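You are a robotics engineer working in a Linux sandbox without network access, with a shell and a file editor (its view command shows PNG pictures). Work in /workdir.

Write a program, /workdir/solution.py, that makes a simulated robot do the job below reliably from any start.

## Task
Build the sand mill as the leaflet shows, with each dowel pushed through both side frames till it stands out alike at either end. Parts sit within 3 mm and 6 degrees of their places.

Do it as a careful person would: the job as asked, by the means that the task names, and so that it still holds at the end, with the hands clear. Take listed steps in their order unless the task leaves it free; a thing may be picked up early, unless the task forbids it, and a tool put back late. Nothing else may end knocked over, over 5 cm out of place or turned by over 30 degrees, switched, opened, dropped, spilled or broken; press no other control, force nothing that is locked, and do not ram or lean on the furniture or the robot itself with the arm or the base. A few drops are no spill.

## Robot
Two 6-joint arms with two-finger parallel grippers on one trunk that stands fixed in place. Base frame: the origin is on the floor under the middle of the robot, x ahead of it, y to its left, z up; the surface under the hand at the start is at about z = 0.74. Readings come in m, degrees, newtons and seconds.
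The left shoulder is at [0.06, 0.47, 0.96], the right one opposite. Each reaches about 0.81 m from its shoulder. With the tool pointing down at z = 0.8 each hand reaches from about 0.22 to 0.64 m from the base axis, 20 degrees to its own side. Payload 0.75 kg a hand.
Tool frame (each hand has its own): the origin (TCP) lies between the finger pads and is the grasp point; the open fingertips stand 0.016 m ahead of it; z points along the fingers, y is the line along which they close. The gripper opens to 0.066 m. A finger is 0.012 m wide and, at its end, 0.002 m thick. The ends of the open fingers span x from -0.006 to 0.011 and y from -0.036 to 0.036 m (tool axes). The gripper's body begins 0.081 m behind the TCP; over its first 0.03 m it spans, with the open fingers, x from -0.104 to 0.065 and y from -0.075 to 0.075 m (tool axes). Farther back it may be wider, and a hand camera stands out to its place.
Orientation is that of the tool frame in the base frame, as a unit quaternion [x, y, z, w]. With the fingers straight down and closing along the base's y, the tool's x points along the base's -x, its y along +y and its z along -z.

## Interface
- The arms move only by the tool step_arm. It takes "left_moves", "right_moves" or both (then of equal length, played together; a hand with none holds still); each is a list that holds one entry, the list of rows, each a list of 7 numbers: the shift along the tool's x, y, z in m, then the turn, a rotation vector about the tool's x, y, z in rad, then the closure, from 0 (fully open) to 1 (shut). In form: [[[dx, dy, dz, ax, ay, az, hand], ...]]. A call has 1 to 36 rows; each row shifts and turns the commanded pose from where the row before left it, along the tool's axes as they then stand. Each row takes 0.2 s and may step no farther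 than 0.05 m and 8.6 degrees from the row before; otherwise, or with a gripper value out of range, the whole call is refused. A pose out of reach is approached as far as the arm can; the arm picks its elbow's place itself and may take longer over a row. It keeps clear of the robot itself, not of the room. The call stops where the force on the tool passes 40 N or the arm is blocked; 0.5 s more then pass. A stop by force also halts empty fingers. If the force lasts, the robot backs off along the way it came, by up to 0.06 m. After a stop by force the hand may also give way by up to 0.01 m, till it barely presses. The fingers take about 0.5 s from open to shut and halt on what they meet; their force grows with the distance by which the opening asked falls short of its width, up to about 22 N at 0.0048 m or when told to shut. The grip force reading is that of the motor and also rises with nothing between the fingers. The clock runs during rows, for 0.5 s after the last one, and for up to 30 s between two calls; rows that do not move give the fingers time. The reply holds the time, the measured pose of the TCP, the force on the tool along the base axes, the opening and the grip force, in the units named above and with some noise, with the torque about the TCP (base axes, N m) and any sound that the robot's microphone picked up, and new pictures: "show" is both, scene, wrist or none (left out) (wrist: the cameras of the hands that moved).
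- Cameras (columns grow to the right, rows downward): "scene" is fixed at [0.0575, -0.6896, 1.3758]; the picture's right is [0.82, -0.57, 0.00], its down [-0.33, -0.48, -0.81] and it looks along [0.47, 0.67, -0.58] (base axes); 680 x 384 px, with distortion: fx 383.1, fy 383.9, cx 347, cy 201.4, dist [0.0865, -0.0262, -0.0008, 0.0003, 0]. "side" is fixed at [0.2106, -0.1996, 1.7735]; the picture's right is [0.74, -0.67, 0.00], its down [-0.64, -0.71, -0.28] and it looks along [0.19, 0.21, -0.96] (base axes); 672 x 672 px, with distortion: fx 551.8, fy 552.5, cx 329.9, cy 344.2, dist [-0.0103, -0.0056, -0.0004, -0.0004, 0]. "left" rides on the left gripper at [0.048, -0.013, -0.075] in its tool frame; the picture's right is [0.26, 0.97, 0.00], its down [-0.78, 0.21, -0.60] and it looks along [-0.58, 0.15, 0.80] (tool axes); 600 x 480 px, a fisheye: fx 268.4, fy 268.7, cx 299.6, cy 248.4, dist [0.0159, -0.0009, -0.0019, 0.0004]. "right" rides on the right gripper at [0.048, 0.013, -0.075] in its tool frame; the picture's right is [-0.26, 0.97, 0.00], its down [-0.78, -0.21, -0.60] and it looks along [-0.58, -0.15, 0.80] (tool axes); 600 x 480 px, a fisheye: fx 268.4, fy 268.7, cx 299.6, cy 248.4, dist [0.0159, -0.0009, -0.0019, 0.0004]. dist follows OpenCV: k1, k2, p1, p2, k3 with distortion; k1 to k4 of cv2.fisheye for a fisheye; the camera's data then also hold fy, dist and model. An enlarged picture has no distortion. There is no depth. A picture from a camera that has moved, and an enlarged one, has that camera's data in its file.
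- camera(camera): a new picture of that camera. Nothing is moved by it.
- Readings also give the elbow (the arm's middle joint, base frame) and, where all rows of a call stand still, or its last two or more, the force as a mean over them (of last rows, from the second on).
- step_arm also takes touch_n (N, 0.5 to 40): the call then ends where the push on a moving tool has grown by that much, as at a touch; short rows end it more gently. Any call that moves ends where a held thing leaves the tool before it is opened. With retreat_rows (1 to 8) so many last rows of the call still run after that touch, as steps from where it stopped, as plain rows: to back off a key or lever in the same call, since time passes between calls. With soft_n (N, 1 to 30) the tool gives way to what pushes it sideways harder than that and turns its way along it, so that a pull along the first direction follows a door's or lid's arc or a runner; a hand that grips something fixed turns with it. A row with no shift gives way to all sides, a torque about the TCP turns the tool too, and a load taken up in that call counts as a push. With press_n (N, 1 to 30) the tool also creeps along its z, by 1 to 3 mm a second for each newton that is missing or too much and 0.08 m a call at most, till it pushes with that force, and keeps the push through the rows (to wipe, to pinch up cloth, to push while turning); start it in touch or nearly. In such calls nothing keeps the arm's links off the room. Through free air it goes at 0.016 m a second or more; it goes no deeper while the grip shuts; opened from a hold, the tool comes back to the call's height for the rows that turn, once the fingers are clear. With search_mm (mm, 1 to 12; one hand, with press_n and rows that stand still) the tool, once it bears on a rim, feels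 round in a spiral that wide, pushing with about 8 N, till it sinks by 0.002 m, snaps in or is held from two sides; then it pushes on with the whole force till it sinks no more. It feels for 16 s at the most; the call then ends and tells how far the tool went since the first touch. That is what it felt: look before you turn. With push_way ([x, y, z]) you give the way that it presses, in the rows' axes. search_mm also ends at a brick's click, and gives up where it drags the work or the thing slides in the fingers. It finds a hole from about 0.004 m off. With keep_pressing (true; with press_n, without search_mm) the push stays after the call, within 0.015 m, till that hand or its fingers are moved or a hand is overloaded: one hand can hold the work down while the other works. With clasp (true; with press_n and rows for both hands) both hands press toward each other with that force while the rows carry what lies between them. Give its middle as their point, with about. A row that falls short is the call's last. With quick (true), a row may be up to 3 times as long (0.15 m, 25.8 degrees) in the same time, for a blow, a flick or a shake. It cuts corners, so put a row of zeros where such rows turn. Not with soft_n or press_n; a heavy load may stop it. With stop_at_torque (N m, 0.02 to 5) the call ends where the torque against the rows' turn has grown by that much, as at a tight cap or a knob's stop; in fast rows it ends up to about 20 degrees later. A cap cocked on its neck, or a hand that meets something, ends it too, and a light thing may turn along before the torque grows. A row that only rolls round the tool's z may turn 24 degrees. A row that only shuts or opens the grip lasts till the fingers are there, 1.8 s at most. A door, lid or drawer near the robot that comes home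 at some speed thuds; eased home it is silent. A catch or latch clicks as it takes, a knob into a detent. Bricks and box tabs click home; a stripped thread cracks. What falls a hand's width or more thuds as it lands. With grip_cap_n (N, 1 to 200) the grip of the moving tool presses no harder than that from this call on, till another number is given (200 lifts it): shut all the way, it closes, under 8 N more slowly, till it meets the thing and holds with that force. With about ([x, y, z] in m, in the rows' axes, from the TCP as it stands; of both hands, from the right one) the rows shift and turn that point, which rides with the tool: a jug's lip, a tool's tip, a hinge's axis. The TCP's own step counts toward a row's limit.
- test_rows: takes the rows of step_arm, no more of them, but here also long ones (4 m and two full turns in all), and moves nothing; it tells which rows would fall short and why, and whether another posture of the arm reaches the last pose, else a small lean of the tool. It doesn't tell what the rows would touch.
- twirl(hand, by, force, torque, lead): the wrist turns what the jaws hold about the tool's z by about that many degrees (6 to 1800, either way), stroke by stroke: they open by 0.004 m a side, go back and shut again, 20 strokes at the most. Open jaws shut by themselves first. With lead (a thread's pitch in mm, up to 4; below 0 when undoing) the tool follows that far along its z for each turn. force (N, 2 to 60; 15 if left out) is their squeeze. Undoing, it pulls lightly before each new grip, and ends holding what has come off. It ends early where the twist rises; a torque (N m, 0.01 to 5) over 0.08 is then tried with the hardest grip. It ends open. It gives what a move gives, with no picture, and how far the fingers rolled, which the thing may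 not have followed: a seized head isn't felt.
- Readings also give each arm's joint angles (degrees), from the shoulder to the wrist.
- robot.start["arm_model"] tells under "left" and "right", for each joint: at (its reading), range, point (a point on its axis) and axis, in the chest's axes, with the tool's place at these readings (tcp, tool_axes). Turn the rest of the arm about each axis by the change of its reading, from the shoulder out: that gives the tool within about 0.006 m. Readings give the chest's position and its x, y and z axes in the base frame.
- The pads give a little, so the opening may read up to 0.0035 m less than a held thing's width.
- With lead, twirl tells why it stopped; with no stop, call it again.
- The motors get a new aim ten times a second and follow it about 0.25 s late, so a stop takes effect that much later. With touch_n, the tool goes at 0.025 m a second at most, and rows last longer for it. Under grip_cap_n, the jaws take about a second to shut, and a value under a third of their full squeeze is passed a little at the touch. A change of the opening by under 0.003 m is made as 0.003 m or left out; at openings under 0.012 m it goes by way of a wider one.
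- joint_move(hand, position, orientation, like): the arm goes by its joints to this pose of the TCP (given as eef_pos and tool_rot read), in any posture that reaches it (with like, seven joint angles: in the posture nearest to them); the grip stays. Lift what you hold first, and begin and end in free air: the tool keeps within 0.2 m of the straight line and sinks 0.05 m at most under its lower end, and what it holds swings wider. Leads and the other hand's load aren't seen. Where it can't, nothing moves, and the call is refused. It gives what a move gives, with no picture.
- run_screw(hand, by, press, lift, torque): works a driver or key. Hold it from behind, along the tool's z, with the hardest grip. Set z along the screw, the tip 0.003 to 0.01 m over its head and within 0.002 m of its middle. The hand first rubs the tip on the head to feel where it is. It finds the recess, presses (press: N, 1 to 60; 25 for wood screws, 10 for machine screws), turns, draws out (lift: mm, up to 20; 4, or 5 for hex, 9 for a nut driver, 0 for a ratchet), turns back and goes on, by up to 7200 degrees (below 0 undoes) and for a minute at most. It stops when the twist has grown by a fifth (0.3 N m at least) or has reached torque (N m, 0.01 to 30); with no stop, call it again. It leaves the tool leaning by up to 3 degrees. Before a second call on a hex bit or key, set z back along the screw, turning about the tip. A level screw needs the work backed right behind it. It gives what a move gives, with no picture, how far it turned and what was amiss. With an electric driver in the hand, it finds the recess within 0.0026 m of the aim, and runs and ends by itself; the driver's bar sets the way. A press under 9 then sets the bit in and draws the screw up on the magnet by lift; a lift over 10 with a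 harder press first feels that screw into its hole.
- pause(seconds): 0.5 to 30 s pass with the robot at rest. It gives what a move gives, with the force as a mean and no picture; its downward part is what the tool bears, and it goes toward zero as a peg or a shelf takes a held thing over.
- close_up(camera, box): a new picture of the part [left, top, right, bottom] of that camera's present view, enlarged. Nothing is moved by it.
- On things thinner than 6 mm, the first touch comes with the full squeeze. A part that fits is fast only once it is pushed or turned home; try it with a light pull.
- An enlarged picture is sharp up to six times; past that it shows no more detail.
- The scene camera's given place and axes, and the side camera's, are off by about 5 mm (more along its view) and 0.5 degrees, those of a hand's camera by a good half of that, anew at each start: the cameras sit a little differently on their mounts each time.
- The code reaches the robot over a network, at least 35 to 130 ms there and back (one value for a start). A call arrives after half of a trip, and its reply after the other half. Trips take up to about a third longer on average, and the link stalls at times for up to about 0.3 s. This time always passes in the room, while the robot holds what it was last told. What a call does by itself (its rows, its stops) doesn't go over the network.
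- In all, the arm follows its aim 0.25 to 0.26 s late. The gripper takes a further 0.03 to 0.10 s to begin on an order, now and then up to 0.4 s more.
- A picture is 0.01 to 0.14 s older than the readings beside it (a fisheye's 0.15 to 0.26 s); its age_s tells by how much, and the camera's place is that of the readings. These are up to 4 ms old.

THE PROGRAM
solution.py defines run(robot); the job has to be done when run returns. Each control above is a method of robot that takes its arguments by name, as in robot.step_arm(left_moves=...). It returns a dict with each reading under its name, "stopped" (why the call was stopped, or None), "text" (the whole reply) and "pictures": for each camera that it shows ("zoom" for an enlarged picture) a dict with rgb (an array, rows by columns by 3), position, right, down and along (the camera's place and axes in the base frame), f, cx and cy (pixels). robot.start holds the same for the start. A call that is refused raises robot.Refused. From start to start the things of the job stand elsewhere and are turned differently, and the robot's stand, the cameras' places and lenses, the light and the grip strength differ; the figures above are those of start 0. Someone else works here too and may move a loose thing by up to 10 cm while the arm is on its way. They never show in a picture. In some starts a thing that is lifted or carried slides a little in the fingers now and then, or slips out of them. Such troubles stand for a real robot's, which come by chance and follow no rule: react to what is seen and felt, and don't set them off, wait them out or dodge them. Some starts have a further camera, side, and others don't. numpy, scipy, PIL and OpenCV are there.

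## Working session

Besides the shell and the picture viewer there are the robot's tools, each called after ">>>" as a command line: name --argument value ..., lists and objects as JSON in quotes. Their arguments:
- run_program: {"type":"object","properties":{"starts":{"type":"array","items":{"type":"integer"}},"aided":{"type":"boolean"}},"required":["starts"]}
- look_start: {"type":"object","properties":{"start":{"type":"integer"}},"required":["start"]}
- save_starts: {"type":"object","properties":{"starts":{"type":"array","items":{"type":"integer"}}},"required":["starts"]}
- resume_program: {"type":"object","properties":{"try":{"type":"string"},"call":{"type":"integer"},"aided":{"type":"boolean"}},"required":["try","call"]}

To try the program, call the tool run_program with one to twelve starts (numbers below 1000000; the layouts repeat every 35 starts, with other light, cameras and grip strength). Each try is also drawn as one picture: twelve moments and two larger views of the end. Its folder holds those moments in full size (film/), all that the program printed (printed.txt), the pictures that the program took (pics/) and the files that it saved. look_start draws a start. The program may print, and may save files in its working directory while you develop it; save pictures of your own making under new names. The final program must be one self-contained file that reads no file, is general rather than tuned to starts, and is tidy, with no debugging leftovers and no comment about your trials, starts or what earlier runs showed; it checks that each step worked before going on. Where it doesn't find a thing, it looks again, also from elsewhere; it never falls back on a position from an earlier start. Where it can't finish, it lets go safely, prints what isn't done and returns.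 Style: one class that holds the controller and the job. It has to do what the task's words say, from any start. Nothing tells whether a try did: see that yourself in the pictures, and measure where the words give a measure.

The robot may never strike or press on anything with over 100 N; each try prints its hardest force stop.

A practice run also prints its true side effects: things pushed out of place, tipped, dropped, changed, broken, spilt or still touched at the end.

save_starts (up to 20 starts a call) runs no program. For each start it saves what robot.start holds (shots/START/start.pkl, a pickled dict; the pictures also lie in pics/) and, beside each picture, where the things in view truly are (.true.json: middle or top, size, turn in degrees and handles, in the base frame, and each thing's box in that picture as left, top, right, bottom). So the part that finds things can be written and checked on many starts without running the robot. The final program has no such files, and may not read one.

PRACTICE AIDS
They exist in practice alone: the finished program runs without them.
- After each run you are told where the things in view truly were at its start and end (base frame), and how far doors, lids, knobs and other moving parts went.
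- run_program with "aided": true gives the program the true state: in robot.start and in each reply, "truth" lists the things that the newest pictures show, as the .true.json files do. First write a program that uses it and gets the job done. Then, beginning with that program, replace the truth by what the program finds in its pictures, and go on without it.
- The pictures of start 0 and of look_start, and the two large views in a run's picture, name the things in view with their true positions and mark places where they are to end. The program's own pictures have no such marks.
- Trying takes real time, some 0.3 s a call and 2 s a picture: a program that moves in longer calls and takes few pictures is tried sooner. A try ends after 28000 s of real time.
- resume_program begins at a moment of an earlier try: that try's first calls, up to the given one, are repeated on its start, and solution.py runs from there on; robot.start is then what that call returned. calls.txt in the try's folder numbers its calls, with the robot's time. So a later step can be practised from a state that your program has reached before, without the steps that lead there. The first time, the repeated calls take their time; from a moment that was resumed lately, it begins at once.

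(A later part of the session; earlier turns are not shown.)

>>> run_program --starts '[53,54,55,56,57,58]' --aided true

```text
start 53: the program ran to its end; ended at 1412 s after 1007 calls; force stops 0; side effects: none; picture: runs/041_start53/film.png
truly, at the start (base frame, m): mill base middle [0.546, -0.009, 0.749], turned -84.0 degrees; catch tray middle [0.407, -0.061, 0.753], turned 89.0 degrees; side frame middle [0.515, 0.318, 0.836], turned -88.0 degrees; side frame middle [0.461, 0.316, 0.836], turned -88.0 degrees; paddle wheel middle [0.296, -0.412, 0.768], turned -122.0 degrees; paddle wheel middle [0.632, -0.222, 0.768], turned 107.0 degrees; dowel middle [0.318, -0.102, 0.755], turned -85.0 degrees; dowel middle [0.322, -0.146, 0.755], turned -85.0 degrees; dowel middle [0.326, -0.19, 0.755], turned -85.0 degrees; dowel middle [0.33, -0.234, 0.755], turned -85.0 degrees; top deck middle [0.545, -0.278, 0.755], turned -94.0 degrees; sand hopper middle [0.325, 0.27, 0.762], turned -18.0 degrees; sand sieve middle [0.622, 0.272, 0.75], turned -130.0 degrees; dowel rest middle [0.324, -0.167, 0.748], turned -85.0 degrees; wheel cradle middle [0.455, -0.27, 0.745], turned -90.0 degrees; deck rest middle [0.545, -0.278, 0.746], turned -94.0 degrees
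truly, at the end (base frame, m): mill base middle [0.363, 0.022, 0.749], turned -178.0 degrees; catch tray middle [0.363, 0.022, 0.759], turned 2.0 degrees; side frame middle [0.364, -0.007, 0.836], turned 2.0 degrees; side frame middle [0.362, 0.046, 0.836], turned 2.0 degrees; paddle wheel middle [0.387, 0.021, 0.807], turned -179.0 degrees; paddle wheel middle [0.632, -0.222, 0.768], turned 107.0 degrees; dowel middle [0.385, 0.068, 0.815], turned -176.0 degrees; dowel middle [0.322, -0.146, 0.755], turned -85.0 degrees; dowel middle [0.326, -0.19, 0.755], turned -85.0 degrees; dowel middle [0.33, -0.234, 0.755], turned -85.0 degrees; top deck middle [0.545, -0.278, 0.755], turned -94.0 degrees; sand hopper middle [0.325, 0.27, 0.762], turned -18.0 degrees; sand sieve middle [0.622, 0.272, 0.75], turned -130.0 degrees
Setback: the dowel 4 doesn't go through
Setback: the fingers missed the yellow
Setback: the right arm is too short
Setback: the right arm is too short
Setback: the right arm is too short
Setback: the right arm is too short
Setback: the right arm is too short
Setback: the dowel 4 doesn't go through
NOT DONE ['tray', 'frame 1', 'frame 2', 'dowel 4', 'yellow'] t 1412.2 calls 1007 cpu 118.185472222

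start 54: the program ran to its end; ended at 1357 s after 1058 calls; force stops 0; side effects: none; picture: runs/041_start54/film.png
truly, at the start (base frame, m): mill base middle [0.376, -0.041, 0.749], turned -129.0 degrees; catch tray middle [0.306, 0.166, 0.753], turned 172.0 degrees; side frame middle [0.527, 0.292, 0.836], turned -95.0 degrees; side frame middle [0.473, 0.297, 0.836], turned -95.0 degrees; paddle wheel middle [0.398, -0.397, 0.768], turned 14.0 degrees; paddle wheel middle [0.586, -0.111, 0.768], turned -5.0 degrees; dowel middle [0.288, -0.238, 0.755], turned -89.0 degrees; dowel middle [0.288, -0.282, 0.755], turned -89.0 degrees; dowel middle [0.289, -0.326, 0.755], turned -89.0 degrees; dowel middle [0.289, -0.37, 0.755], turned -89.0 degrees; top deck middle [0.547, -0.258, 0.755], turned -97.0 degrees; sand hopper middle [0.335, 0.25, 0.762], turned 45.0 degrees; sand sieve middle [0.233, 0.295, 0.75], turned -72.0 degrees; wheel cradle middle [0.405, -0.27, 0.745], turned -90.0 degrees; deck rest middle [0.547, -0.258, 0.746], turned -97.0 degrees; dowel rest middle [0.289, -0.303, 0.748], turned -89.0 degrees
truly, at the end (base frame, m): mill base middle [0.335, -0.036, 0.749], turned 165.0 degrees; catch tray middle [0.334, -0.035, 0.759], turned -15.0 degrees; side frame middle [0.329, -0.06, 0.836], turned -15.0 degrees; side frame middle [0.341, -0.012, 0.836], turned -15.0 degrees; paddle wheel middle [0.358, -0.044, 0.811], turned -15.0 degrees; paddle wheel middle [0.309, -0.03, 0.851], turned 165.0 degrees; dowel middle [0.358, -0.041, 0.812], turned 165.0 degrees; dowel middle [0.31, -0.029, 0.852], turned -15.0 degrees; dowel middle [0.407, -0.055, 0.909], turned -15.0 degrees; dowel middle [0.263, -0.018, 0.909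], turned -15.0 degrees; top deck middle [0.335, -0.036, 0.901], turned -15.0 degrees; sand hopper middle [0.322, -0.033, 0.912], turned 105.0 degrees; sand sieve middle [0.322, -0.032, 0.937], turned 72.0 degrees
DONE ['tray', 'frame 1', 'frame 2', 'dowel 1', 'yellow', 'dowel 2', 'red', 'deck', 'dowel 3', 'dowel 4', 'hopper', 'sieve'] t 1357.4 calls 1058 cpu 163.162358322

start 55: the program ran to its end; ended at 2353 s after 1706 calls; force stops 0; side effects: none; picture: runs/041_start55/film.png
truly, at the start (base frame, m): mill base middle [0.479, -0.076, 0.749], turned -12.0 degrees; catch tray middle [0.608, 0.103, 0.753], turned 106.0 degrees; side frame middle [0.524, 0.225, 0.836], turned -90.0 degrees; side frame middle [0.47, 0.225, 0.836], turned -90.0 degrees; paddle wheel middle [0.265, -0.163, 0.768], turned 66.0 degrees; paddle wheel middle [0.397, -0.208, 0.768], turned -55.0 degrees; dowel middle [0.269, -0.286, 0.755], turned -86.0 degrees; dowel middle [0.272, -0.329, 0.755], turned -86.0 degrees; dowel middle [0.275, -0.373, 0.755], turned -86.0 degrees; dowel middle [0.279, -0.417, 0.755], turned -86.0 degrees; top deck middle [0.537, -0.357, 0.755], turned -85.0 degrees; sand hopper middle [0.388, 0.383, 0.762], turned -47.0 degrees; sand sieve middle [0.244, -0.013, 0.75], turned -116.0 degrees; wheel cradle middle [0.405, -0.322, 0.745], turned -90.0 degrees; deck rest middle [0.537, -0.357, 0.746], turned -85.0 degrees; dowel rest middle [0.274, -0.351, 0.748], turned -86.0 degrees
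truly, at the end (base frame, m): mill base middle [0.402, -0.036, 0.749], turned -11.0 degrees; catch tray middle [0.402, -0.037, 0.759], turned 169.0 degrees; side frame middle [0.397, -0.061, 0.836], turned -11.0 degrees; side frame middle [0.407, -0.012, 0.836], turned -11.0 degrees; paddle wheel middle [0.425, -0.042, 0.811], turned -11.0 degrees; paddle wheel middle [0.376, -0.033, 0.851], turned 169.0 degrees; dowel middle [0.425, -0.041, 0.812], turned 169.0 degrees; dowel middle [0.376, -0.031, 0.852], turned -11.0 degrees; dowel middle [0.474, -0.05, 0.909], turned 169.0 degrees; dowel middle [0.329, -0.023, 0.909], turned -11.0 degrees; top deck middle [0.402, -0.036, 0.901], turned -11.0 degrees; sand hopper middle [0.388, -0.033, 0.912], turned 32.0 degrees; sand sieve middle [0.388, -0.033, 0.937], turned 23.0 degrees; dowel rest middle [0.266, -0.365, 0.748], turned -68.0 degrees
Setback: the dowel 3 doesn't go through
Setback: the arm stopped in row 7 (right hand): the held thing left the tool; the commanded pose is now the measured one
DONE ['tray', 'frame 1', 'frame 2', 'dowel 4', 'yellow', 'dowel 3', 'red', 'deck', 'dowel 2', 'dowel 1', 'hopper', 'sieve'] t 2353.1 calls 1706 cpu 221.432879867

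start 56: the program ran to its end; ended at 1458 s after 1190 calls; force stops 0; side effects: none; picture: runs/041_start56/film.png
truly, at the start (base frame, m): mill base middle [0.398, 0.152, 0.749], turned 84.0 degrees; catch tray middle [0.366, -0.048, 0.753], turned -54.0 degrees; side frame middle [0.586, 0.254, 0.836], turned -85.0 degrees; side frame middle [0.532, 0.249, 0.836], turned -85.0 degrees; paddle wheel middle [0.417, -0.461, 0.768], turned 22.0 degrees; paddle wheel middle [0.483, -0.069, 0.768], turned 114.0 degrees; dowel middle [0.322, -0.208, 0.755], turned -77.0 degrees; dowel middle [0.332, -0.251, 0.755], turned -77.0 degrees; dowel middle [0.342, -0.294, 0.755], turned -77.0 degrees; dowel middle [0.351, -0.337, 0.755], turned -77.0 degrees; top deck middle [0.559, -0.298, 0.755], turned -98.0 degrees; sand hopper middle [0.368, 0.381, 0.762], turned -175.0 degrees; sand sieve middle [0.578, -0.068, 0.75], turned 57.0 degrees; dowel rest middle [0.337, -0.272, 0.748], turned -77.0 degrees; wheel cradle middle [0.455, -0.32, 0.745], turned -90.0 degrees; deck rest middle [0.559, -0.298, 0.746], turned -98.0 degrees
truly, at the end (base frame, m): mill base middle [0.365, 0.108, 0.749], turned 1.0 degrees; catch tray middle [0.365, 0.108, 0.759], turned 1.0 degrees; side frame middle [0.366, 0.083, 0.836], turned -179.0 degrees; side frame middle [0.365, 0.133, 0.836], turned -179.0 degrees; paddle wheel middle [0.341, 0.109, 0.811], turned 0.0 degrees; paddle wheel middle [0.391, 0.11, 0.851], turned 1.0 degrees; dowel middle [0.341, 0.108, 0.812], turned 1.0 degrees; dowel middle [0.391, 0.109, 0.852], turned -179.0 degrees; dowel middle [0.291, 0.107, 0.909], turned -179.0 degrees; dowel middle [0.439, 0.11, 0.909], turned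 1.0 degrees; top deck middle [0.365, 0.108, 0.901], turned -179.0 degrees; sand hopper middle [0.378, 0.109, 0.912], turned 36.0 degrees; sand sieve middle [0.378, 0.109, 0.937], turned 97.0 degrees
DONE ['tray', 'frame 1', 'frame 2', 'dowel 1', 'yellow', 'dowel 2', 'red', 'deck', 'dowel 3', 'dowel 4', 'hopper', 'sieve'] t 1457.9 calls 1190 cpu 149.240073033

start 57: the program ran to its end; ended at 1813 s after 1287 calls; force stops 0; side effects: none; picture: runs/041_start57/film.png
truly, at the start (base frame, m): mill base middle [0.506, -0.006, 0.749], turned -157.0 degrees; catch tray middle [0.353, 0.166, 0.753], turned -108.0 degrees; side frame middle [0.555, 0.293, 0.836], turned -117.0 degrees; side frame middle [0.507, 0.318, 0.836], turned -117.0 degrees; paddle wheel middle [0.633, -0.182, 0.768], turned 167.0 degrees; paddle wheel middle [0.411, -0.128, 0.769], turned 85.0 degrees; dowel middle [0.268, -0.233, 0.755], turned -92.0 degrees; dowel middle [0.266, -0.277, 0.755], turned -92.0 degrees; dowel middle [0.265, -0.321, 0.755], turned -92.0 degrees; dowel middle [0.264, -0.365, 0.755], turned -92.0 degrees; top deck middle [0.53, -0.249, 0.755], turned -91.0 degrees; sand hopper middle [0.286, -0.077, 0.762], turned -26.0 degrees; sand sieve middle [0.29, 0.39, 0.75], turned -64.0 degrees; wheel cradle middle [0.403, -0.244, 0.745], turned -82.0 degrees; dowel rest middle [0.266, -0.298, 0.748], turned -92.0 degrees; deck rest middle [0.53, -0.249, 0.746], turned -91.0 degrees
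truly, at the end (base frame, m): mill base middle [0.321, 0.005, 0.749], turned 180.0 degrees; catch tray middle [0.322, 0.004, 0.759], turned 0.0 degrees; side frame middle [0.321, -0.02, 0.836], turned 0.0 degrees; side frame middle [0.321, 0.029, 0.836], turned 0.0 degrees; paddle wheel middle [0.345, 0.003, 0.811], turned -180.0 degrees; paddle wheel middle [0.295, 0.003, 0.851], turned -180.0 degrees; dowel middle [0.345, 0.005, 0.812], turned -180.0 degrees; dowel middle [0.295, 0.005, 0.852], turned 0.0 degrees; dowel middle [0.395, 0.005, 0.909], turned 0.0 degrees; dowel middle [0.247, 0.004, 0.909], turned 0.0 degrees; top deck middle [0.321, 0.005, 0.901], turned 0.0 degrees; sand hopper middle [0.307, 0.004, 0.912], turned -91.0 degrees; sand sieve middle [0.307, 0.004, 0.937], turned -74.0 degrees
Setback: the arm stopped in row 31 (left hand): the held thing left the tool; the commanded pose is now the measured one
Setback: the arm stopped in row 14 (right hand): the held thing left the tool; the commanded pose is now the measured one
DONE ['tray', 'frame 1', 'frame 2', 'dowel 4', 'yellow', 'dowel 3', 'red', 'deck', 'dowel 2', 'dowel 1', 'hopper', 'sieve'] t 1813.1 calls 1287 cpu 201.170480398

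start 58: the program ran to its end; ended at 2719 s after 2165 calls; force stops 0; side effects: none; picture: runs/041_start58/film.png
truly, at the start (base frame, m): mill base middle [0.469, -0.034, 0.749], turned -96.0 degrees; catch tray middle [0.621, 0.108, 0.753], turned 51.0 degrees; side frame middle [0.495, 0.238, 0.836], turned -86.0 degrees; side frame middle [0.441, 0.234, 0.836], turned -86.0 degrees; paddle wheel middle [0.608, -0.04, 0.768], turned -21.0 degrees; paddle wheel middle [0.585, -0.153, 0.768], turned 14.0 degrees; dowel middle [0.359, -0.212, 0.755], turned -104.0 degrees; dowel middle [0.348, -0.255, 0.755], turned -104.0 degrees; dowel middle [0.338, -0.298, 0.755], turned -104.0 degrees; dowel middle [0.328, -0.34, 0.755], turned -104.0 degrees; top deck middle [0.558, -0.368, 0.755], turned -86.0 degrees; sand hopper middle [0.345, 0.343, 0.762], turned 12.0 degrees; sand sieve middle [0.35, -0.114, 0.75], turned -11.0 degrees; wheel cradle middle [0.455, -0.32, 0.745], turned -90.0 degrees; deck rest middle [0.558, -0.368, 0.746], turned -86.0 degrees; dowel rest middle [0.343, -0.276, 0.748], turned -104.0 degrees
truly, at the end (base frame, m): mill base middle [0.374, 0.013, 0.749], turned -12.0 degrees; catch tray middle [0.374, 0.013, 0.759], turned -12.0 degrees; side frame middle [0.369, -0.011, 0.836], turned 168.0 degrees; side frame middle [0.379, 0.037, 0.836], turned 168.0 degrees; paddle wheel middle [0.35, 0.017, 0.811], turned 168.0 degrees; paddle wheel middle [0.399, 0.006, 0.851], turned 168.0 degrees; dowel middle [0.35, 0.018, 0.812], turned -12.0 degrees; dowel middle [0.4, 0.008, 0.852], turned 168.0 degrees; dowel middle [0.302, 0.029, 0.909], turned 168.0 degrees; dowel middle [0.446, -0.003, 0.909],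 turned 168.0 degrees; top deck middle [0.374, 0.013, 0.901], turned 168.0 degrees; sand hopper middle [0.345, 0.343, 0.762], turned 12.0 degrees; sand sieve middle [0.37, -0.468, 0.75], turned 78.0 degrees
Setback: the dowel 3 doesn't go through
Setback: the dowel 3 has missed its wheel
Setback: the mill doesn't come straight
Setback: the dowel 3 doesn't go through
Setback: the dowel 3 has missed its wheel
Setback: the mill doesn't come straight
Giving up: dev time limit
NOT DONE ['tray', 'frame 1', 'frame 2', 'dowel 4', 'yellow', 'dowel 3', 'red', 'deck', 'dowel 2', 'dowel 1'] t 2718.6 calls 2165 cpu 239.532577385
```

```bash
cd /workdir; cat dev/log.sh; W=170 dev/log.sh 041:53 1 2000 'SETBACK|FED|ENTERED|centred|regripped|pulled|TRUTH|braced' | head -70
```

```text
#!/bin/bash
# log.sh RUN[:START] from_call to_call [grep]
d=$(python3 -c "import sys;sys.path.insert(0,'/workdir/dev');from mont import rundir;print(rundir('$1'))")
grep -v "joints allow" $d/log.txt | awk -v a=${2:-0} -v b=${3:-99999} '{if(substr($1,1,1)=="["){n=substr($1,2)+0}; if(n>=a&&n<=b)print}' | sed -E 's/^\[([0-9]+) [0-9]+s\]/\1/; s/  */ /g; s/\[ /[/g; s/-?0\.([] ])/0\1/g; s/: True//; s/ sur / s/; s/ n / n/; s/ sh / /' | grep -E "${4:-.}" | grep -vE "^[0-9]+ go " | sed 's/np.float64//g; s/\(\.[0-9][0-9]\)[0-9]*/\1/g' | grep -vE '^ ' | cut -c1-${W:-150}
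133 TRUTH
191 TRUTH frame [-1. -25. 78.] t0
244 TRUTH frame [0 25. 78.] t0 frame [-1. -25. 78.] t0
332 centred 0.95 [-0.1 0.1 0.1] [-0.38 -0.1 -0.85]
355 ENTERED 0.56 70.59
360 centred 0.8 [-0.1 0.1 0 ] [-0.14 -0.07 -0.14]
365 FED 0 end 21.1 [-0.7 -69.6 0.3 -0.2 -0.3] [0.3 -1.8 -1.9] [0 0.1] [369.7 14.1 -0.5]
370 centred 0.65 [0.1 0.1 0.1] [0.4 0.12 0.63]
375 FED 1 end 20.7 [0 -72.7 0.7 0.1 -0.1] [1.5 -1.9 -3.3] [0.8 0.1] [370 14. -0.5]
384 centred 0.85 [0.1 -0.1 -0.1] [0.03 0.84 0.14]
389 FED 2 end 21.1 [0.1 -66.8 0.8 -0.7 0.1] [0.3 -1.8 0.3] [0.1 0.1] [369.8 14.3 -0.5]
393 FED 0 end 21.1 [-0.2 -63.1 0.5 -0.3 -0.5] [0.2 -1.9 0.2] [0.2 0.1] [370 14.4 -0.5]
396 FED 0 end 21.0 [-0.2 -61.9 0.3 -0.2 -0.2] [0.2 -1.8 0.3] [0.2 0.1] [370 14.4 -0.4]
404 centred 0.8 [-0.1 0.1 -0.2] [-0.76 0 -0.79]
408 FED 1 end 21.0 [-0.2 -65.3 0.4 -0.1 -0.2] [-0.6 -0.4 2.4] [0.3 0.1] [369.9 14.5 -0.5]
423 centred 1.1 [-0.1 0.1 0 ] [0.06 -0.66 0.79]
428 FED 2 end 21.9 [0.3 -65.6 1. -1.6 0.1] [0.5 -0.7 -2.2] [-1.6 0.1] [370 14.5 -0.6]
443 centred 1.1 [0.1 0.1 0.1] [-0.34 0.94 -0.63]
450 FED 3 end 20.7 [-0.5 -53.6 1.3 -2.2 -0.5] [-0.6 -2.4 -0.7] [0.8 0 ] [369.9 14.7 -0.4]
454 FED 0 end 20.8 [0.1 -49.5 0.8 -2.3 -0.2] [-0.3 -2. -2. ] [0.6 0.1] [369.6 14.6 -0.5]
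457 FED 0 end 21.0 [0.3 -49.3 0.9 -2.1 -0.1] [-0.1 -1.9 -2. ] [0.4 0.3] [370 14.3 -0.5]
462 regripped -1.45 39.80
469 FED 1 end 19.6 [0.2 -49.9 0.3 -0.3 -0.1] [-1.3 -2.1 -1.4] [3. 0.1] [369.9 13.9 -0.5]
479 centred 0.9 [0 0 0.1] [-0.9 1. 0.6]
488 FED 2 end 21.2 [1.1 -49.1 1. -2.9 0.8] [1.2 -2.1 0.6] [-0.4 -0.3] [369.6 14.3 -0.7]
493 regripped -0.99 39.80
502 FED 3 end 20.9 [0.4 -49.6 1.2 -2.3 0.5] [-1.8 -2.5 3.2] [0.4 0.1] [370.1 14.8 -0.4]
517 centred 1.1 [0.1 0.2 0.2] [-1.11 0.7 0.17]
526 FED 4 end 21.0 [0.7 -49.6 1. -2.8 0.8] [-0.4 -1.9 -1.8] [0.3 0.2] [368.3 15. -0.1]
531 regripped -2.39 39.80
540 FED 5 end 19.7 [0.6 -50.3 1.6 -3.3 1. ] [-2. -3.2 1.2] [2.7 0.1] [368.1 16.2 0.3]
555 centred 1.1 [0.2 -0.1 0.1] [-2.36 2.87 -0.44]
564 FED 6 end 20.1 [0.7 -50 1.1 -2.1 1. ] [-0.5 -2.3 0.1] [1.9 0.1] [366.7 18. 0.8]
569 regripped -2.31 40.0
572 FED 7 end 19.8 [0.7 -50.3 1. -1.9 0.8] [-1.3 -3.3 0.3] [2.7 0.2] [366.8 18.6 0.9]
572 SETBACK ("the dowel 4 doesn't go through",) ['assemble', 'g', 'g', 'axle', 'g', 'push_home', 'feed']
597 TRUTH frame [0 30 78.] t3 frame [0 -22. 78.] t2 wheel [-25. 2. 49.] dowel [-25. -45. 58.]
625 SETBACK ('the fingers missed the yellow', 'yellow') ['g', 'g', 'recover', 'g', 'settle', 'g', 'resume', 'catch', 'g', 'grip']
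664 TRUTH frame [-1. 30 78.] t3 frame [0 -22. 78.] t2 wheel [-24. 3. 49.] dowel [-24. -44. 58.]
676 SETBACK ('the right arm is too short',) ['g', 'g', 'recover', 'g', 'settle', 'g', 'resume', 'catch', 'g', 'go']
697 TRUTH frame [-1. 30 78.] t3 frame [0 -23. 78.] t1 wheel [-24. 3. 49.] dowel [-24. -44. 58.]
710 SETBACK ('the right arm is too short',) ['g', 'g', 'recover', 'g', 'settle', 'g', 'resume', 'catch', 'g', 'go']
732 TRUTH frame [-1. 30 78.] t3 frame [0 -22. 78.] t2 wheel [-25. 2. 49.] dowel [-24. -44. 58.]
744 SETBACK ('the right arm is too short',) ['g', 'g', 'recover', 'g', 'settle', 'g', 'resume', 'catch', 'g', 'go']
766 TRUTH frame [-1. 30 78.] t3 frame [0 -23. 78.] t1 wheel [-25. 3. 49.] dowel [-24. -44. 58.]
779 SETBACK ('the right arm is too short',) ['g', 'g', 'recover', 'g', 'settle', 'g', 'resume', 'catch', 'g', 'go']
801 TRUTH frame [-1. 30 78.] t3 frame [0 -23. 78.] t1 wheel [-25. 3. 49.] dowel [-24. -44. 58.]
814 SETBACK ('the right arm is too short',) ['g', 'g', 'recover', 'g', 'settle', 'g', 'resume', 'catch', 'g', 'go']
836 TRUTH frame [-1. 30 78.] t3 frame [0 -24. 78.] t0 wheel [-25. 3. 49.] dowel [-24. -44. 57.]
872 centred 0.85 [0.1 0 -0.2] [0.78 -1. -0.22]
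877 FED 0 end 21.0 [-0.1 -46.6 -0.4 -1.5 1.1] [-0.3 -0.1 1.3] [0.2 0 ] [368.5 18.7 0.5]
882 regripped 0.40 39.80
891 FED 1 end 19.5 [-0.2 -48.4 0 -0.9 2.5] [-2.9 -2.3 10 ] [3.1 0 ] [368.5 18.7 0.5]
906 centred 1.1 [0 -0.1 0.1] [-1.86 1.94 -0.22]
910 FED 2 end 20.8 [-0.4 -49.5 -0.9 -0.4 4.1] [0.3 -2.8 3.8] [0.8 0.2] [367.7 18.3 0.6]
915 regripped -4.16 39.80
924 FED 3 end 19.7 [-0.3 -50.3 -0.8 -0.1 2.2] [1.3 -3.1 -6.3] [2.6 0.1] [367.6 18.7 0.7]
939 centred 1.1 [0.4 -0.1 0.3] [-0.83 2.12 -2.29]
948 FED 4 end 20.1 [-0.3 -49.8 -1. 0.6 2.6] [-0.8 -2.6 -1.9] [1.8 0 ] [367.5 19.1 0.8]
953 regripped -2.86 39.80
962 FED 5 end 19.4 [-0.2 -50.3 -0.6 0.6 1.4] [2.1 -3.1 -2.3] [3.3 0 ] [366.2 20.4 1.3]
977 centred 1.1 [-0.2 -0.3 -0.4] [-3.06 1.97 0.15]
986 FED 6 end 20.1 [-1.1 -49.6 -1.3 2.6 4.4] [1.1 -1.7 0.9] [1.7 -0.1] [363.4 22.4 1.9]
991 regripped -2.16 39.80
1000 FED 7 end 19.3 [-0.3 -50.4 -1.9 1.7 6. ] [3.2 -3.2 4.5] [3.4 0 ] [362.6 23.2 2.2]
1000 SETBACK ("the dowel 4 doesn't go through",) ['g', 'g', 'recover', 'g', 'settle', 'g', 'resume', 'g', 'push_home', 'feed']
```

```bash
cd /workdir && W=130 dev/log.sh 041:55 1 2000 'SETBACK|FED|ENTERED|regripped|pulled|TRUTH .*dowel.*xx| axle | pin ' | head -120
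```

```text
193 axle dowel 4 low axle yellow
293 ENTERED 0.43 68.92
308 FED 0 end 21.2 [-0.1 -68.1 -0.5 0.2 -0.1] [1.1 -1.3 0.5] [-0.2 0.1] [417.8 -62.6 -14.6]
319 FED 1 end 21.4 [-0.4 -61.2 -0.6 0.6 -0.6] [-0.1 -1.4 -0.8] [-0.7 0.1] [417.8 -62.6 -14.5]
324 FED 0 end 21.3 [0.5 -51.8 0.9 -1.9 1.1] [-0.3 -1.1 -0.7] [-0.4 0.1] [417.7 -62.6 -14.6]
329 FED 0 end 21.0 [-0.1 -43.1 -0.2 -0.1 -0.5] [-0.2 -0.8 -0.4] [0 0.1] [417.7 -62.5 -14.6]
334 FED 0 end 21.5 [-0.2 -33.7 0.1 -0.4 0.4] [-0.2 -1.2 -0.4] [-0.9 0 ] [417.7 -62.2 -14.6]
338 FED 0 end 21.5 [-0.3 -30.8 0 -0.1 -1. ] [-0.1 -1.3 -0.4] [-0.9 0 ] [417.8 -62.5 -14.7]
341 FED 0 end 21.6 [-0.4 -30.7 0.1 -0.1 -1.1] [-0.2 -1.3 -0.3] [-1. 0] [418.1 -62.6 -14.7]
346 regripped 0.48 40.0
349 FED 1 end 21.4 [-0.4 -31.1 0 0.2 -1.3] [0.4 -1.5 -0.8] [-0.6 0 ] [418.1 -62.7 -14.7]
364 FED 2 end 20.9 [-0.2 -22.6 0.3 0.9 -0.7] [0.1 -0.3 -0.1] [0.4 0.1] [418.8 -62.8 -14.7]
367 FED 0 end 21.7 [-0.3 -22. 0.4 1.1 -1.4] [0.1 -1.1 0 ] [-1.1 0.1] [418.8 -62.9 -14.8]
389 FED 0 end 18.8 [-0.1 -20.7 0.3 1.1 -1.7] None [0.4 -0.1] [418.9 -62.7 -14.8]
472 axle dowel 3 high axle red
593 ENTERED 0.38 73.00
609 FED 0 end 20.8 [0.9 -72.5 1.8 -2. 1.1] [-0.2 -2.3 -1.5] [0 -0.3] [416.8 -61.5 -13.5]
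627 FED 1 end 20.0 [0.4 -73.2 1.6 -1.8 0.4] [-0.6 -3. -1.3] [0 -1.2] [416.6 -61.3 -13.5]
642 FED 2 end 20.2 [0.9 -73. 2.2 -2.1 1.1] [-1.3 -2.5 1.4] [-0.2 -1.1] [416.7 -61.4 -13.5]
663 FED 3 end 21.0 [0.9 -72.1 1.9 -2.1 1.1] [-2.1 -1.7 -0.8] [-0.4 -0.3] [416.7 -61.7 -13.5]
681 FED 4 end 21.2 [0.6 -72. -0.1 -0.3 0.4] [-1. -1.4 2.1] [-1.1 -0.9] [416.8 -61.5 -13.6]
695 FED 5 end 21.2 [0.9 -71.6 3.8 -3.6 1.2] [1.8 -1.8 0.2] [-0.2 0 ] [417.4 -61.9 -13.5]
714 FED 6 end 21.0 [0.9 -71.7 2.7 -3.3 1. ] [-0.8 -1.6 -1.2] [-0.2 -0.1] [417.6 -61.8 -13.5]
734 FED 7 end 21.4 [1. -71.2 3.9 -4.9 1. ] [0.1 -1.3 -0.8] [-0.6 -0.1] [417.6 -61.9 -13.4]
734 SETBACK ("the dowel 3 doesn't go through",) ['assemble', 'g', 'g', 'axle', 'g', 'push_home', 'feed']
743 pulled 73.22
746 pulled 74.62
749 pulled 75.29
752 pulled 75.90
916 axle dowel 3 high axle red
977 SETBACK ('the arm stopped in row 7 (right hand): the held thing left the tool; the commanded pose is now the measured one',) [
1044 axle dowel 3 high axle red
1158 ENTERED 0.55 71.31
1173 FED 0 end 20.3 [-1. -69.1 -0.5 0.7 -1.1] [1.7 -1.3 2. ] [0.4 -0.4] [399.2 -28.6 -10.3]
1176 FED 0 end 20.4 [-0.8 -68.2 -0.4 0.8 -1. ] [1.7 -1.3 2.2] [0.2 -0.4] [399.3 -28.7 -10.3]
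1193 FED 1 end 21.0 [-0.6 -60 -0.4 1.2 -0.9] [-1.1 -1.6 0.7] [0 0.1] [399.4 -28.6 -10.3]
1198 FED 0 end 20.9 [-0.1 -46.8 0.1 0.7 -0.5] [-0.8 -1.7 0.7] [0.2 0.1] [399.3 -28.6 -10.3]
1203 FED 0 end 20.9 [-0.4 -34.8 0.3 0.7 -1.4] [-0.7 -1.8 0.7] [0 0] [399.8 -29. -10.4]
1206 FED 0 end 21.1 [-0.4 -34.2 0.2 1.1 -1.8] [-0.6 -1.8 0.7] [-0.4 -0.2] [400.5 -29.2 -10.5]
1211 regripped -0.48 40.09
1219 FED 1 end 20.9 [-0.3 -32.9 0 0.3 -1.4] [-0.6 -2.4 -0.2] [0.3 0.2] [400.7 -29.3 -10.5]
1234 FED 2 end 20.3 [0 -20.9 0.1 0.4 -0.5] [-0.4 -2.8 0.3] [-0.3 -1.1] [401.1 -28.8 -10.5]
1343 pin dowel 2 low pin
1395 ENTERED 0.24 71.06
1400 FED 0 end 30.1 [0 -61. -0.2 -0.1 -0.1] None [-0.1 0.1] [401.5 -28.5 -10.4]
1405 FED 0 end 30.2 [0.2 -54.5 -0.5 0.5 0.1] None [0.1 0.3] [401.6 -28.4 -10.4]
1410 FED 0 end 30.4 [0 -45.2 -0.6 0.9 0 ] None [0 0.3] [401.6 -28.5 -10.4]
1415 FED 0 end 30.4 [0.1 -37.5 -0.5 0.8 0.2] None [-0.1 0.3] [401.6 -28.3 -10.4]
1420 FED 0 end 30.4 [0 -28.3 -0.3 1.5 0.7] None [-0.2 0.2] [401.6 -28.4 -10.4]
1426 FED 0 end 19.2 [0.2 -21.1 -0.1 0.7 0.6] None [0.2 0.4] [401.6 -28.3 -10.4]
1429 FED 0 end 19.2 [0.3 -18.4 -0.2 0.6 0.6] None [0.2 0.4] [401.5 -28.4 -10.4]
1454 pin dowel 1 high pin
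1506 ENTERED 2.67 69.18
1521 ENTERED 0.75 71.28
1529 FED 0 end 30.1 [-0.1 -60.6 0.6 -0.9 -0.2] None [0.2 0.3] [401.6 -28.8 -10.4]
1534 FED 0 end 30.1 [-0.3 -51.5 0.5 -0.7 -0.3] None [0.2 0.3] [401.5 -28.9 -10.3]
1539 FED 0 end 30.1 [0.3 -39.9 0.3 -0.7 0.6] None [0.1 0.2] [401.8 -28.9 -10.3]
1544 FED 0 end 30.1 [0.2 -30.1 0 -0.4 0.4] None [0.2 0.3] [401.8 -29. -10.3]
1549 FED 0 end 19.1 [0.2 -16.4 0.1 -0.2 0.4] None [0.2 0.3] [401.9 -28.8 -10.3]
```

```bash
cd /workdir && W=130 dev/log.sh 041:58 1 2200 'SETBACK|FED|ENTERED|regripped|pulled|TRUTH .*dowel.*xx| axle | pin ' | head -130
```

```text
242 axle dowel 4 low axle yellow
376 ENTERED 0.49 71.73
387 FED 0 end 21.9 [0.5 -63.8 0.3 -0.5 0.6] [0.6 -0.6 0.1] [1.7 0.1] [371.2 -2.3 165. ]
391 FED 0 end 21.9 [0.7 -58.4 0.1 -0.3 1.2] [0.5 -0.6 0.2] [1.8 0.1] [371.2 -1.9 165.1]
396 FED 0 end 22.0 [0.3 -50.6 0.4 -0.6 0.9] [0.3 -0.6 0.1] [1.7 0 ] [371. -2. 165.1]
399 FED 0 end 21.9 [0.3 -49.1 0.4 -0.7 0.8] [0.2 -0.6 0.1] [1.7 0.1] [371. -1.9 165.1]
404 FED 0 end 22.0 [0 -42. 0.5 -0.8 0.6] [0.1 -0.6 0.1] [1.7 0 ] [370.9 -2.1 165.1]
409 FED 0 end 22.0 [0.3 -36. 0 -0.3 1.1] [0 -0.6 0.1] [1.8 0.1] [371. -1.9 165.1]
414 FED 0 end 21.6 [-0.2 -27.9 -0.1 -0.9 2.2] [-0.2 -0.3 0 ] [1.1 0.1] [371. -1.9 165.1]
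418 FED 0 end 21.9 [0 -24.3 -0.3 -0.4 1.7] [-0.3 -0.6 0 ] [1.7 0.1] [371. -1.9 165.1]
422 FED 0 end 20.0 [-0.1 -21.5 -0.2 -1.5 1.9] [-0.4 -1. 0 ] [0.1 2.1] [370.9 -1.8 165.1]
425 FED 0 end 19.5 [-0.1 -20.2 -0.2 -1.1 1.8] [-0.6 -1.5 0 ] [0 3.1] [370.8 -1.9 165. ]
467 axle dowel 3 high axle red
579 ENTERED 0.75 71.84
593 FED 0 end 20.0 [0.2 -68.1 -0.8 0.8 0.2] [5. -0.1 0.1] [-0.2 1.1] [369.5 -1. 164.9]
596 FED 0 end 20.1 [0.3 -67.9 -0.9 1. 0.3] [5.1 0.1 0.1] [-0.1 1. ] [369.6 -1. 164.9]
608 FED 1 end 20.1 [0.2 -67.6 0.1 -0.2 0.2] [-1.3 -1.8 -0.2] [-0.2 0.9] [369.6 -0.9 164.8]
616 FED 2 end 20.1 [2.2 -67.6 -0.3 0 3.1] [-4.1 -0.3 -0.6] [-1.1 0 ] [369.4 -1.2 164.9]
635 FED 3 end 20.0 [1.8 -66.9 0.4 -0.8 2.2] [1.9 -2.5 -0.2] [-0.1 1.2] [369.2 -0.8 165. ]
649 FED 4 end 21.0 [0.7 -65. 0.1 -0.2 0.6] [1. -1.1 0.4] [0 0.1] [369.1 -0.8 165. ]
657 FED 5 end 21.0 [2.4 -65.8 1.3 -1.6 3. ] [-0.6 -1.3 0.8] [0.2 0.3] [369.1 -0.8 165. ]
672 FED 6 end 20.5 [2.4 -66.1 0.7 -0.9 3.2] [-0.6 -1.8 0.5] [0 0.7] [369.2 -0.7 165. ]
692 FED 7 end 20.1 [2.2 -66.4 0 -0.1 3. ] [-1.8 -1.3 -0.7] [0.4 1.5] [368.8 -0.1 165.3]
692 SETBACK ("the dowel 3 doesn't go through",) ['assemble', 'g', 'g', 'axle', 'g', 'push_home', 'feed']
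701 pulled 67.61
704 pulled 67.88
707 pulled 69.13
710 pulled 69.70
749 pulled 69.11
752 pulled 67.90
755 pulled 67.50
756 SETBACK ('the dowel 3 has missed its wheel',) ['g', 'g', 'recover', 'g', 'settle', 'g', 'resume']
762 pulled 68.29
765 pulled 72.75
768 pulled 77.71
771 pulled 82.61
921 SETBACK ("the mill doesn't come straight",) ['g', 'g', 'recover', 'g', 'settle']
961 axle dowel 3 high axle red
1074 ENTERED 2.44 76.31
1100 ENTERED 0.67 72.80
1110 FED 0 end 21.2 [-1.1 -72.1 0.5 -0.7 -0.8] [5.2 -1.7 1.5] [0.5 0.3] [369.6 6.7 167.3]
1122 FED 1 end 20.8 [-2.1 -72.3 -0.5 0.3 -1.5] [1.1 -2. 0.9] [0.2 0.4] [369.5 6.6 167.3]
1133 FED 2 end 21.3 [-1.4 -72. 0 0.2 -1.2] [-3.3 -1.2 -3.4] [0.9 0.6] [369.6 6.5 167.1]
1152 FED 3 end 20.7 [-2.2 -72.5 -0.5 0.4 -1.7] [4.8 -1.5 2.2] [0.2 0.5] [370.4 6.9 167. ]
1176 FED 4 end 20.3 [-0.4 -73. 0.3 0.1 -0.7] [3.1 -1.8 0 ] [0.2 1. ] [370.4 6.9 166.9]
1193 FED 5 end 21.1 [-1.2 -72.1 -0.6 0.9 -0.7] [1.1 -1.4 1.3] [0.7 0.7] [370.8 7.2 166.9]
1207 FED 6 end 21.6 [-1.7 -71.4 -0.2 0.5 -1.8] [0.4 -1. 0.6] [1.2 0.5] [371.3 6.8 166.5]
1224 FED 7 end 21.5 [-1.7 -71.7 -0.4 0.9 -2.1] [-1.7 -1.5 -2.3] [0.7 0.2] [371.8 7. 166.3]
1224 SETBACK ("the dowel 3 doesn't go through",) ['assemble', 'g', 'g', 'axle', 'g', 'push_home', 'feed']
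1233 pulled 73.29
1236 pulled 74.87
1239 pulled 75.39
1242 pulled 75.75
1294 pulled 82.20
1295 SETBACK ('the dowel 3 has missed its wheel',) ['g', 'g', 'recover', 'g', 'settle', 'g', 'resume']
1447 SETBACK ("the mill doesn't come straight",) ['g', 'g', 'recover', 'g', 'settle']
1554 axle dowel 3 high axle red
1668 ENTERED 0.63 71.71
1683 FED 0 end 20.9 [-0.5 -66.3 0.3 -0.4 -0.8] [1.6 -1.4 -0.4] [0.1 0.2] [370.2 8.9 167. ]
1686 FED 0 end 20.9 [-0.4 -66.4 0.5 -0.6 -0.6] [1.7 -1.4 -0.4] [0.1 0.2] [370.2 8.8 166.9]
1699 FED 1 end 20.8 [-1.2 -67.2 0.4 -0.6 -1.7] [-0.8 -1.9 0.3] [0 0.2] [370.3 9. 167. ]
1713 FED 2 end 20.6 [-0.5 -69. 1. -0.7 -0.7] [6.6 -1.6 0.4] [0.1 0.5] [370.5 9. 167. ]
1727 FED 3 end 20.4 [-0.2 -62.3 0.4 -0.5 -0.5] [0.4 -2.2 -0.1] [-0.5 0.2] [370.2 9.1 167. ]
1732 FED 0 end 20.3 [-0.9 -55.3 0.2 -0.6 -1.6] [0.4 -2.2 -0.1] [-0.7 0.1] [370.1 9.1 167. ]
1737 FED 0 end 20.2 [-0.6 -49.4 -0.1 -0.2 -1.4] [0.4 -2.3 -0.1] [-0.8 0.2] [370.2 9.2 167.1]
1741 FED 0 end 20.1 [-0.8 -46.1 0 -0.6 -1.9] [0.4 -2.3 -0.1] [-0.9 0.1] [370.2 9. 167. ]
1745 FED 0 end 20.1 [0.1 -41.7 0 -0.5 -0.4] [0.3 -2.3 -0.2] [-0.9 0.1] [370.3 8.9 167. ]
1748 FED 0 end 20.1 [-0.1 -40.1 -0.2 -0.2 -0.5] [0.3 -2.3 -0.2] [-1. 0.1] [370.2 8.9 167. ]
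1751 FED 0 end 20.1 [-0.2 -39.1 0 -0.3 -1.1] [0.2 -2.4 -0.2] [-1. 0.1] [370.4 8.8 167. ]
1756 regripped -1.80 40.09
1765 FED 1 end 18.7 [-0.5 -43.8 0.3 -0.2 -1.6] [-1.8 -3.1 -0.2] [-2.5 0.1] [370.2 9. 167. ]
1789 FED 2 end 18.5 [0.1 -38.2 0.1 -0.4 0.3] [-6.6 -1.1 -0.8] [-1.2 1.7] [370.4 9. 166.9]
1794 FED 0 end 19.3 [0 -28.2 0.3 -0.3 -0.1] [-6.7 -0.4 -0.9] [-1. 0.9] [370.7 9.3 166.9]
1799 FED 0 end 17.9 [0.1 -22.3 0.1 -0.2 1.7] [-6.4 -1.7 -0.8] [-0.8 2.6] [370.9 9.1 166.9]
1803 FED 0 end 17.4 [0.1 -17.4 0.1 0.1 0.3] [-6.1 -2.5 -1. ] [-0.9 3.3] [370.8 9. 166.8]
1891 pin dowel 2 low pin
1964 ENTERED 0.75 72.98
1970 FED 0 end 30.1 [-0.3 -66.1 -0.3 0.3 0.1] None [-0.3 -0.5] [371.7 11.5 167. ]
1975 FED 0 end 30.2 [0.5 -56.4 0.1 0 0.8] None [0.1 -0.1] [371.5 11.4 167. ]
1980 FED 0 end 30.4 [0.2 -45.8 0.4 0 0.4] None [0.2 -0.1] [371.6 11.3 167. ]
1985 FED 0 end 30.5 [0.1 -36.8 -0.1 0.1 0.8] None [0.1 -0.3] [371.6 11.2 166.9]
1989 FED 0 end 30.5 [-0.1 -30.9 -0.1 0.4 0.2] None [-0.4 -0.8] [371.8 11.2 167. ]
1994 FED 0 end 19.5 [0 -23.2 0.1 0.2 1.6] None [-0.4 -0.9] [371.9 11. 167. ]
1998 FED 0 end 19.4 [0.2 -16.7 0.2 0.2 0.7] None [0 -0.4] [372. 11. 167.]
2024 pin dowel 1 high pin
2101 ENTERED 0.15 69.71
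2107 FED 0 end 30.5 [-0.2 -59. 0.2 -0.3 0 ] None [0.2 -0.2] [371.7 11. 167.2]
2112 FED 0 end 30.4 [0 -48.3 -0.1 0.1 -0.1] None [0.2 -0.1] [371.7 11.1 167.2]
2117 FED 0 end 30.3 [-0.4 -37.3 -0.3 -0.1 -0.1] None [0.3 0 ] [371.9 11.3 167.2]
2121 FED 0 end 30.3 [0.1 -30.3 0 0.2 0.2] None [0.2 0 ] [371.9 11.3 167.3]
2126 FED 0 end 19.2 [0 -19.3 -0.1 0 0.2] None [0.1 0 ] [371.9 11. 167.4]
```

```bash
cd /workdir && W=150 dev/log.sh 041:58 535 612 | grep -vE ' (base|frame .): ' | head -90
```

```text
535 advance 17.0 -> 16.8 aside 0.5 [2.6, 3.2, 1.0]
536 advance 13.8 -> 19.5 aside 1.3 [1.0, 1.8, -0.3]
537 advance 19.5 -> 22.8 aside 1.8 [0.8, 0.9, 0.0]
538 advance 17.0 -> 17.8 aside 1.0 [3.0, 5.7, -0.2]
539 advance 12.8 -> 12.7 aside 0.3 [4.5, 6.4, -0.1]
540 advance 9.7 -> 10.6 aside 0.6 [4.5, 6.7, 0.0]
541 advance 7.6 -> 7.8 aside 0.2 [4.8, 6.1, -1.1]
542 advance 0.0 -> -2.0 aside 0.3 [3.5, 6.3, -0.7]
544 m552 p197 l base 0.81/0.57 n77 s1 [-0.3 -0.2 0.2 0 0 0.1]
544 m553 p197 l frame 1 0.88/0.84 n320 s1 [0 0.1 0 0.1 0 0 ]
544 m554 p197 l frame 2 0.59/0.40 n81 s1 [0 0 -0.1 -0.1 -0.1 0 ]
544 m555 p197 l red 0.51/0.34 n88 s0 [-0.1 0 0.1 -0.1 0.4 0.4]
545 m557 p198 lz frame 1 0.93/0.87 n144 s9 [0.4 -0.3 0 0 0 0.2]
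545 m558 p198 lz frame 2 0.69/0.42 n60 s4 [0.3 -0.2 0 0.1 -0.1 -0.1]
545 m559 p198 lz red 0.44/0.21 n104 s3 [-0.3 0.4 0 0.2 0 0.1]
546 m560 p199 r base 0.61/0.45 n44 s0 [0 0.1 0 0 0 0 ]
546 m561 p199 r frame 1 0.67/0.47 n120 s1 [0 0.1 0.1 0 0 0.1]
546 m562 p199 r frame 2 0.70/0.50 n181 s1 [0.1 0.1 -0.2 0 -0.1 0 ]
546 m563 p199 r red 0.74/0.53 n76 s2 [-0.1 0 0 0.1 -0.2 -0.1]
547 m565 p200 rz frame 1 0.49/0.38 n44 s1 [0 -0.1 0.1 0 0 0.1]
547 m566 p200 rz frame 2 0.52/0.12 n37 s1 [-0.1 0 0 0 -0.1 0 ]
547 m567 p200 rz red WIDE 0.65/0.47 n79 s0 [0.9 0.1 -0.6 0.7 -0.7 0.3]
548 advance 9.3 -> 7.8 aside 0.5 [-2.3, -5.1, -0.6]
549 advance 0.0 -> -1.5 aside 1.0 [4.7, 6.3, -0.4]
549 limit_grip right 4
550 -> right tcp [394.01 -6.03 882.27] open 39.8 F [2.1, 2.4, -0.2] grip 4.3
551 m568 p201 r base 0.64/0.44 n45 s0 [0 -0.1 0.1 0 0 0 ]
551 m569 p201 r frame 1 WIDE 0.53/0.40 n129 s1 [-0.1 0 -0.1 1. 0 0.1]
551 m570 p201 r frame 2 0.67/0.46 n180 s1 [0.1 0.1 0.1 0.1 -0.1 0 ]
551 m571 p201 r red 0.74/0.50 n76 s2 [-0.4 -0.2 0 -0.5 0.4 -0.4]
554 centred 0.75 [0.3 -0.1 -0.1] [-0.18 0.57 -0.28]
554 limit_grip left 4
556 -> left tcp [428.52 126.57 850.23] open 9.3 F [-0.2, 0.7, -0.2] grip 5.3
556 line_up left 81 ['base', 'frame 1', 'frame 2']
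558 m572 p202 r base 0.65/0.53 n38 s1 [0 0.3 0 0 0 0 ]
558 m573 p202 r frame 1 0.58/0.53 n138 s1 [0.2 0.1 -0.2 0 0 0 ]
558 m574 p202 r frame 2 0.70/0.48 n175 s1 [0.2 0.1 0 0 -0.1 -0.1]
558 m575 p202 r dowel 3 0.89/0.78 n83 s0 [-0.2 -0.3 -0.2 0 0 -0.3]
559 m577 p203 rz frame 1 0.35/0.15 n78 s1 [-0.1 -0.1 0 0 0 0 ]
559 m579 p203 rz dowel 3 0.90/0.70 n39 s3 [0 0 -0.3 -0.1 0 -0.3]
560 m580 p204 l base 0.82/0.72 n62 s1 [0.3 -0.2 0.1 0 0 -0.1]
560 m581 p204 l frame 1 0.86/0.76 n325 s2 [0.2 0.1 -0.1 0.1 0.1 0 ]
560 m582 p204 l frame 2 0.59/0.35 n88 s1 [0.1 -0.1 -0.1 0 0 0 ]
560 m583 p204 l dowel 3 0.83/0.62 n104 s3 [-0.6 0.2 0 0 0 0.3]
561 m585 p205 lz frame 1 0.90/0.84 n140 s8 [0.5 -0.1 -0.2 0 0 0.1]
561 m586 p205 lz frame 2 0.66/0.43 n57 s4 [0.2 -0.1 -0.3 0 0 0 ]
561 m587 p205 lz dowel 3 0.71/0.47 n50 s3 [-0.1 0 0.2 0.1 0 0 ]
561 lined up 3.30 ((2.78), (81.40))
563 m588 p206 r base 0.61/0.45 n44 s0 [0 -0.2 0 0 0 0 ]
563 m589 p206 r frame 1 0.54/0.45 n134 s0 [0 0 -0.1 0 0 0 ]
563 m590 p206 r frame 2 0.70/0.48 n174 s1 [0.1 0.1 0.1 0.1 0 -0.1]
563 m591 p206 r dowel 3 0.90/0.75 n81 s2 [0.6 -0.3 0.4 0 0 -0.5]
564 m593 p207 rz frame 1 0.36/0.23 n80 s2 [-0.2 -0.2 0.1 0 0 0.1]
564 m595 p207 rz dowel 3 0.93/0.78 n36 s1 [-0.2 0.1 0 -0.1 0 0.1]
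565 m596 p208 l base 0.74/0.53 n59 s8 [-0.7 -0.1 0.1 0 0.1 0.1]
565 m597 p208 l frame 1 0.83/0.71 n327 s1 [-0.2 0.1 0.1 0.1 0 0 ]
565 m598 p208 l frame 2 0.62/0.45 n88 s1 [0.1 0 -0.1 0 -0.1 0 ]
565 m599 p208 l dowel 3 0.82/0.65 n104 s5 [-0.4 0.1 -0.2 -0.1 0 0.3]
566 m601 p209 lz frame 1 0.91/0.86 n134 s3 [0.2 -0.3 0.1 0 0 0 ]
566 m602 p209 lz frame 2 0.67/0.37 n57 s1 [0 0 -0.1 0 0 0 ]
566 m603 p209 lz dowel 3 0.74/0.55 n50 s3 [-0.2 0 0.2 0.1 0 0.1]
566 lined up 0.64 ((1.27), (81.21))
566 creep right [-0.24 -0.09 -0.89]
567 advance 10.7 -> 10.6 aside 1.2 [0.9, -0.1, -0.2]
568 advance 10.6 -> 10.6 aside 1.0 [-0.9, -0.4, 0.2]
569 advance 7.6 -> 8.6 aside 2.1 [-2.6, 0.4, 0.9]
570 advance 8.6 -> 8.8 aside 2.6 [1.3, -0.4, -2.2]
571 advance 8.8 -> 8.8 aside 2.3 [1.1, 0.5, -2.4]
572 advance 8.8 -> 8.8 aside 1.9 [2.1, -1.0, -2.2]
573 advance 8.8 -> 8.8 aside 1.5 [0.5, -0.7, -1.8]
574 advance 5.8 -> 6.6 aside 0.5 [0.1, -0.1, -0.8]
575 advance 3.6 -> 4.1 aside 0.7 [-0.8, -0.2, 0.1]
576 advance 1.1 -> 1.2 aside 0.5 [-2.1, 2.1, 1.0]
577 advance 0.0 -> -0.3 aside 0.6 [-0.1, 1.2, 0.7]
578 m604 p210 r base 0.60/0.42 n43 s0 [0 -0.1 0 0 0 0 ]
578 m605 p210 r frame 1 0.58/0.46 n122 s1 [0 0.2 -0.1 -1. 0 -0.1]
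578 m606 p210 r frame 2 0.66/0.48 n166 s1 [0 0.1 0.1 0.1 0 0 ]
578 m607 p210 r dowel 3 0.91/0.74 n61 s0 [0.5 0.1 -0.3 -0.2 0 -0.7]
579 m608 p211 l base 0.81/0.70 n35 s1 [-0.1 0.2 0.2 0.1 0 0.1]
579 m609 p211 l frame 1 0.82/0.67 n351 s2 [0.1 0 0.3 0 0.1 0 ]
579 m610 p211 l frame 2 0.61/0.36 n83 s1 [0.2 0 0 0 0 -0.1]
579 m611 p211 l dowel 3 0.75/0.54 n92 s0 [0 -0.1 0 0.1 -0.1 0.3]
579 ENTERED 0.75 71.84
579 push_home left
580 m612 p212 r base 0.61/0.46 n42 s0 [0 -0.1 0 0 0 0 ]
580 m613 p212 r frame 1 0.61/0.49 n122 s0 [0 0.1 -0.1 0 0 0 ]
580 m614 p212 r frame 2 0.68/0.49 n166 s1 [0 0.1 0.1 0.1 0 0 ]
580 m615 p212 r red 0.76/0.53 n76 s0 [-0.1 0 0.1 -0.2 0 -0.1]
589 centred 1.05 [0.1 0 0.2] [0.16 1.12 -0.26]
590 feed r0.0 [1.7 -68.3 0.3 -0.1 -0.1 -0.5] [-2.7, 1.3, 1.1] [3.6, 4.1, -0.4]
```

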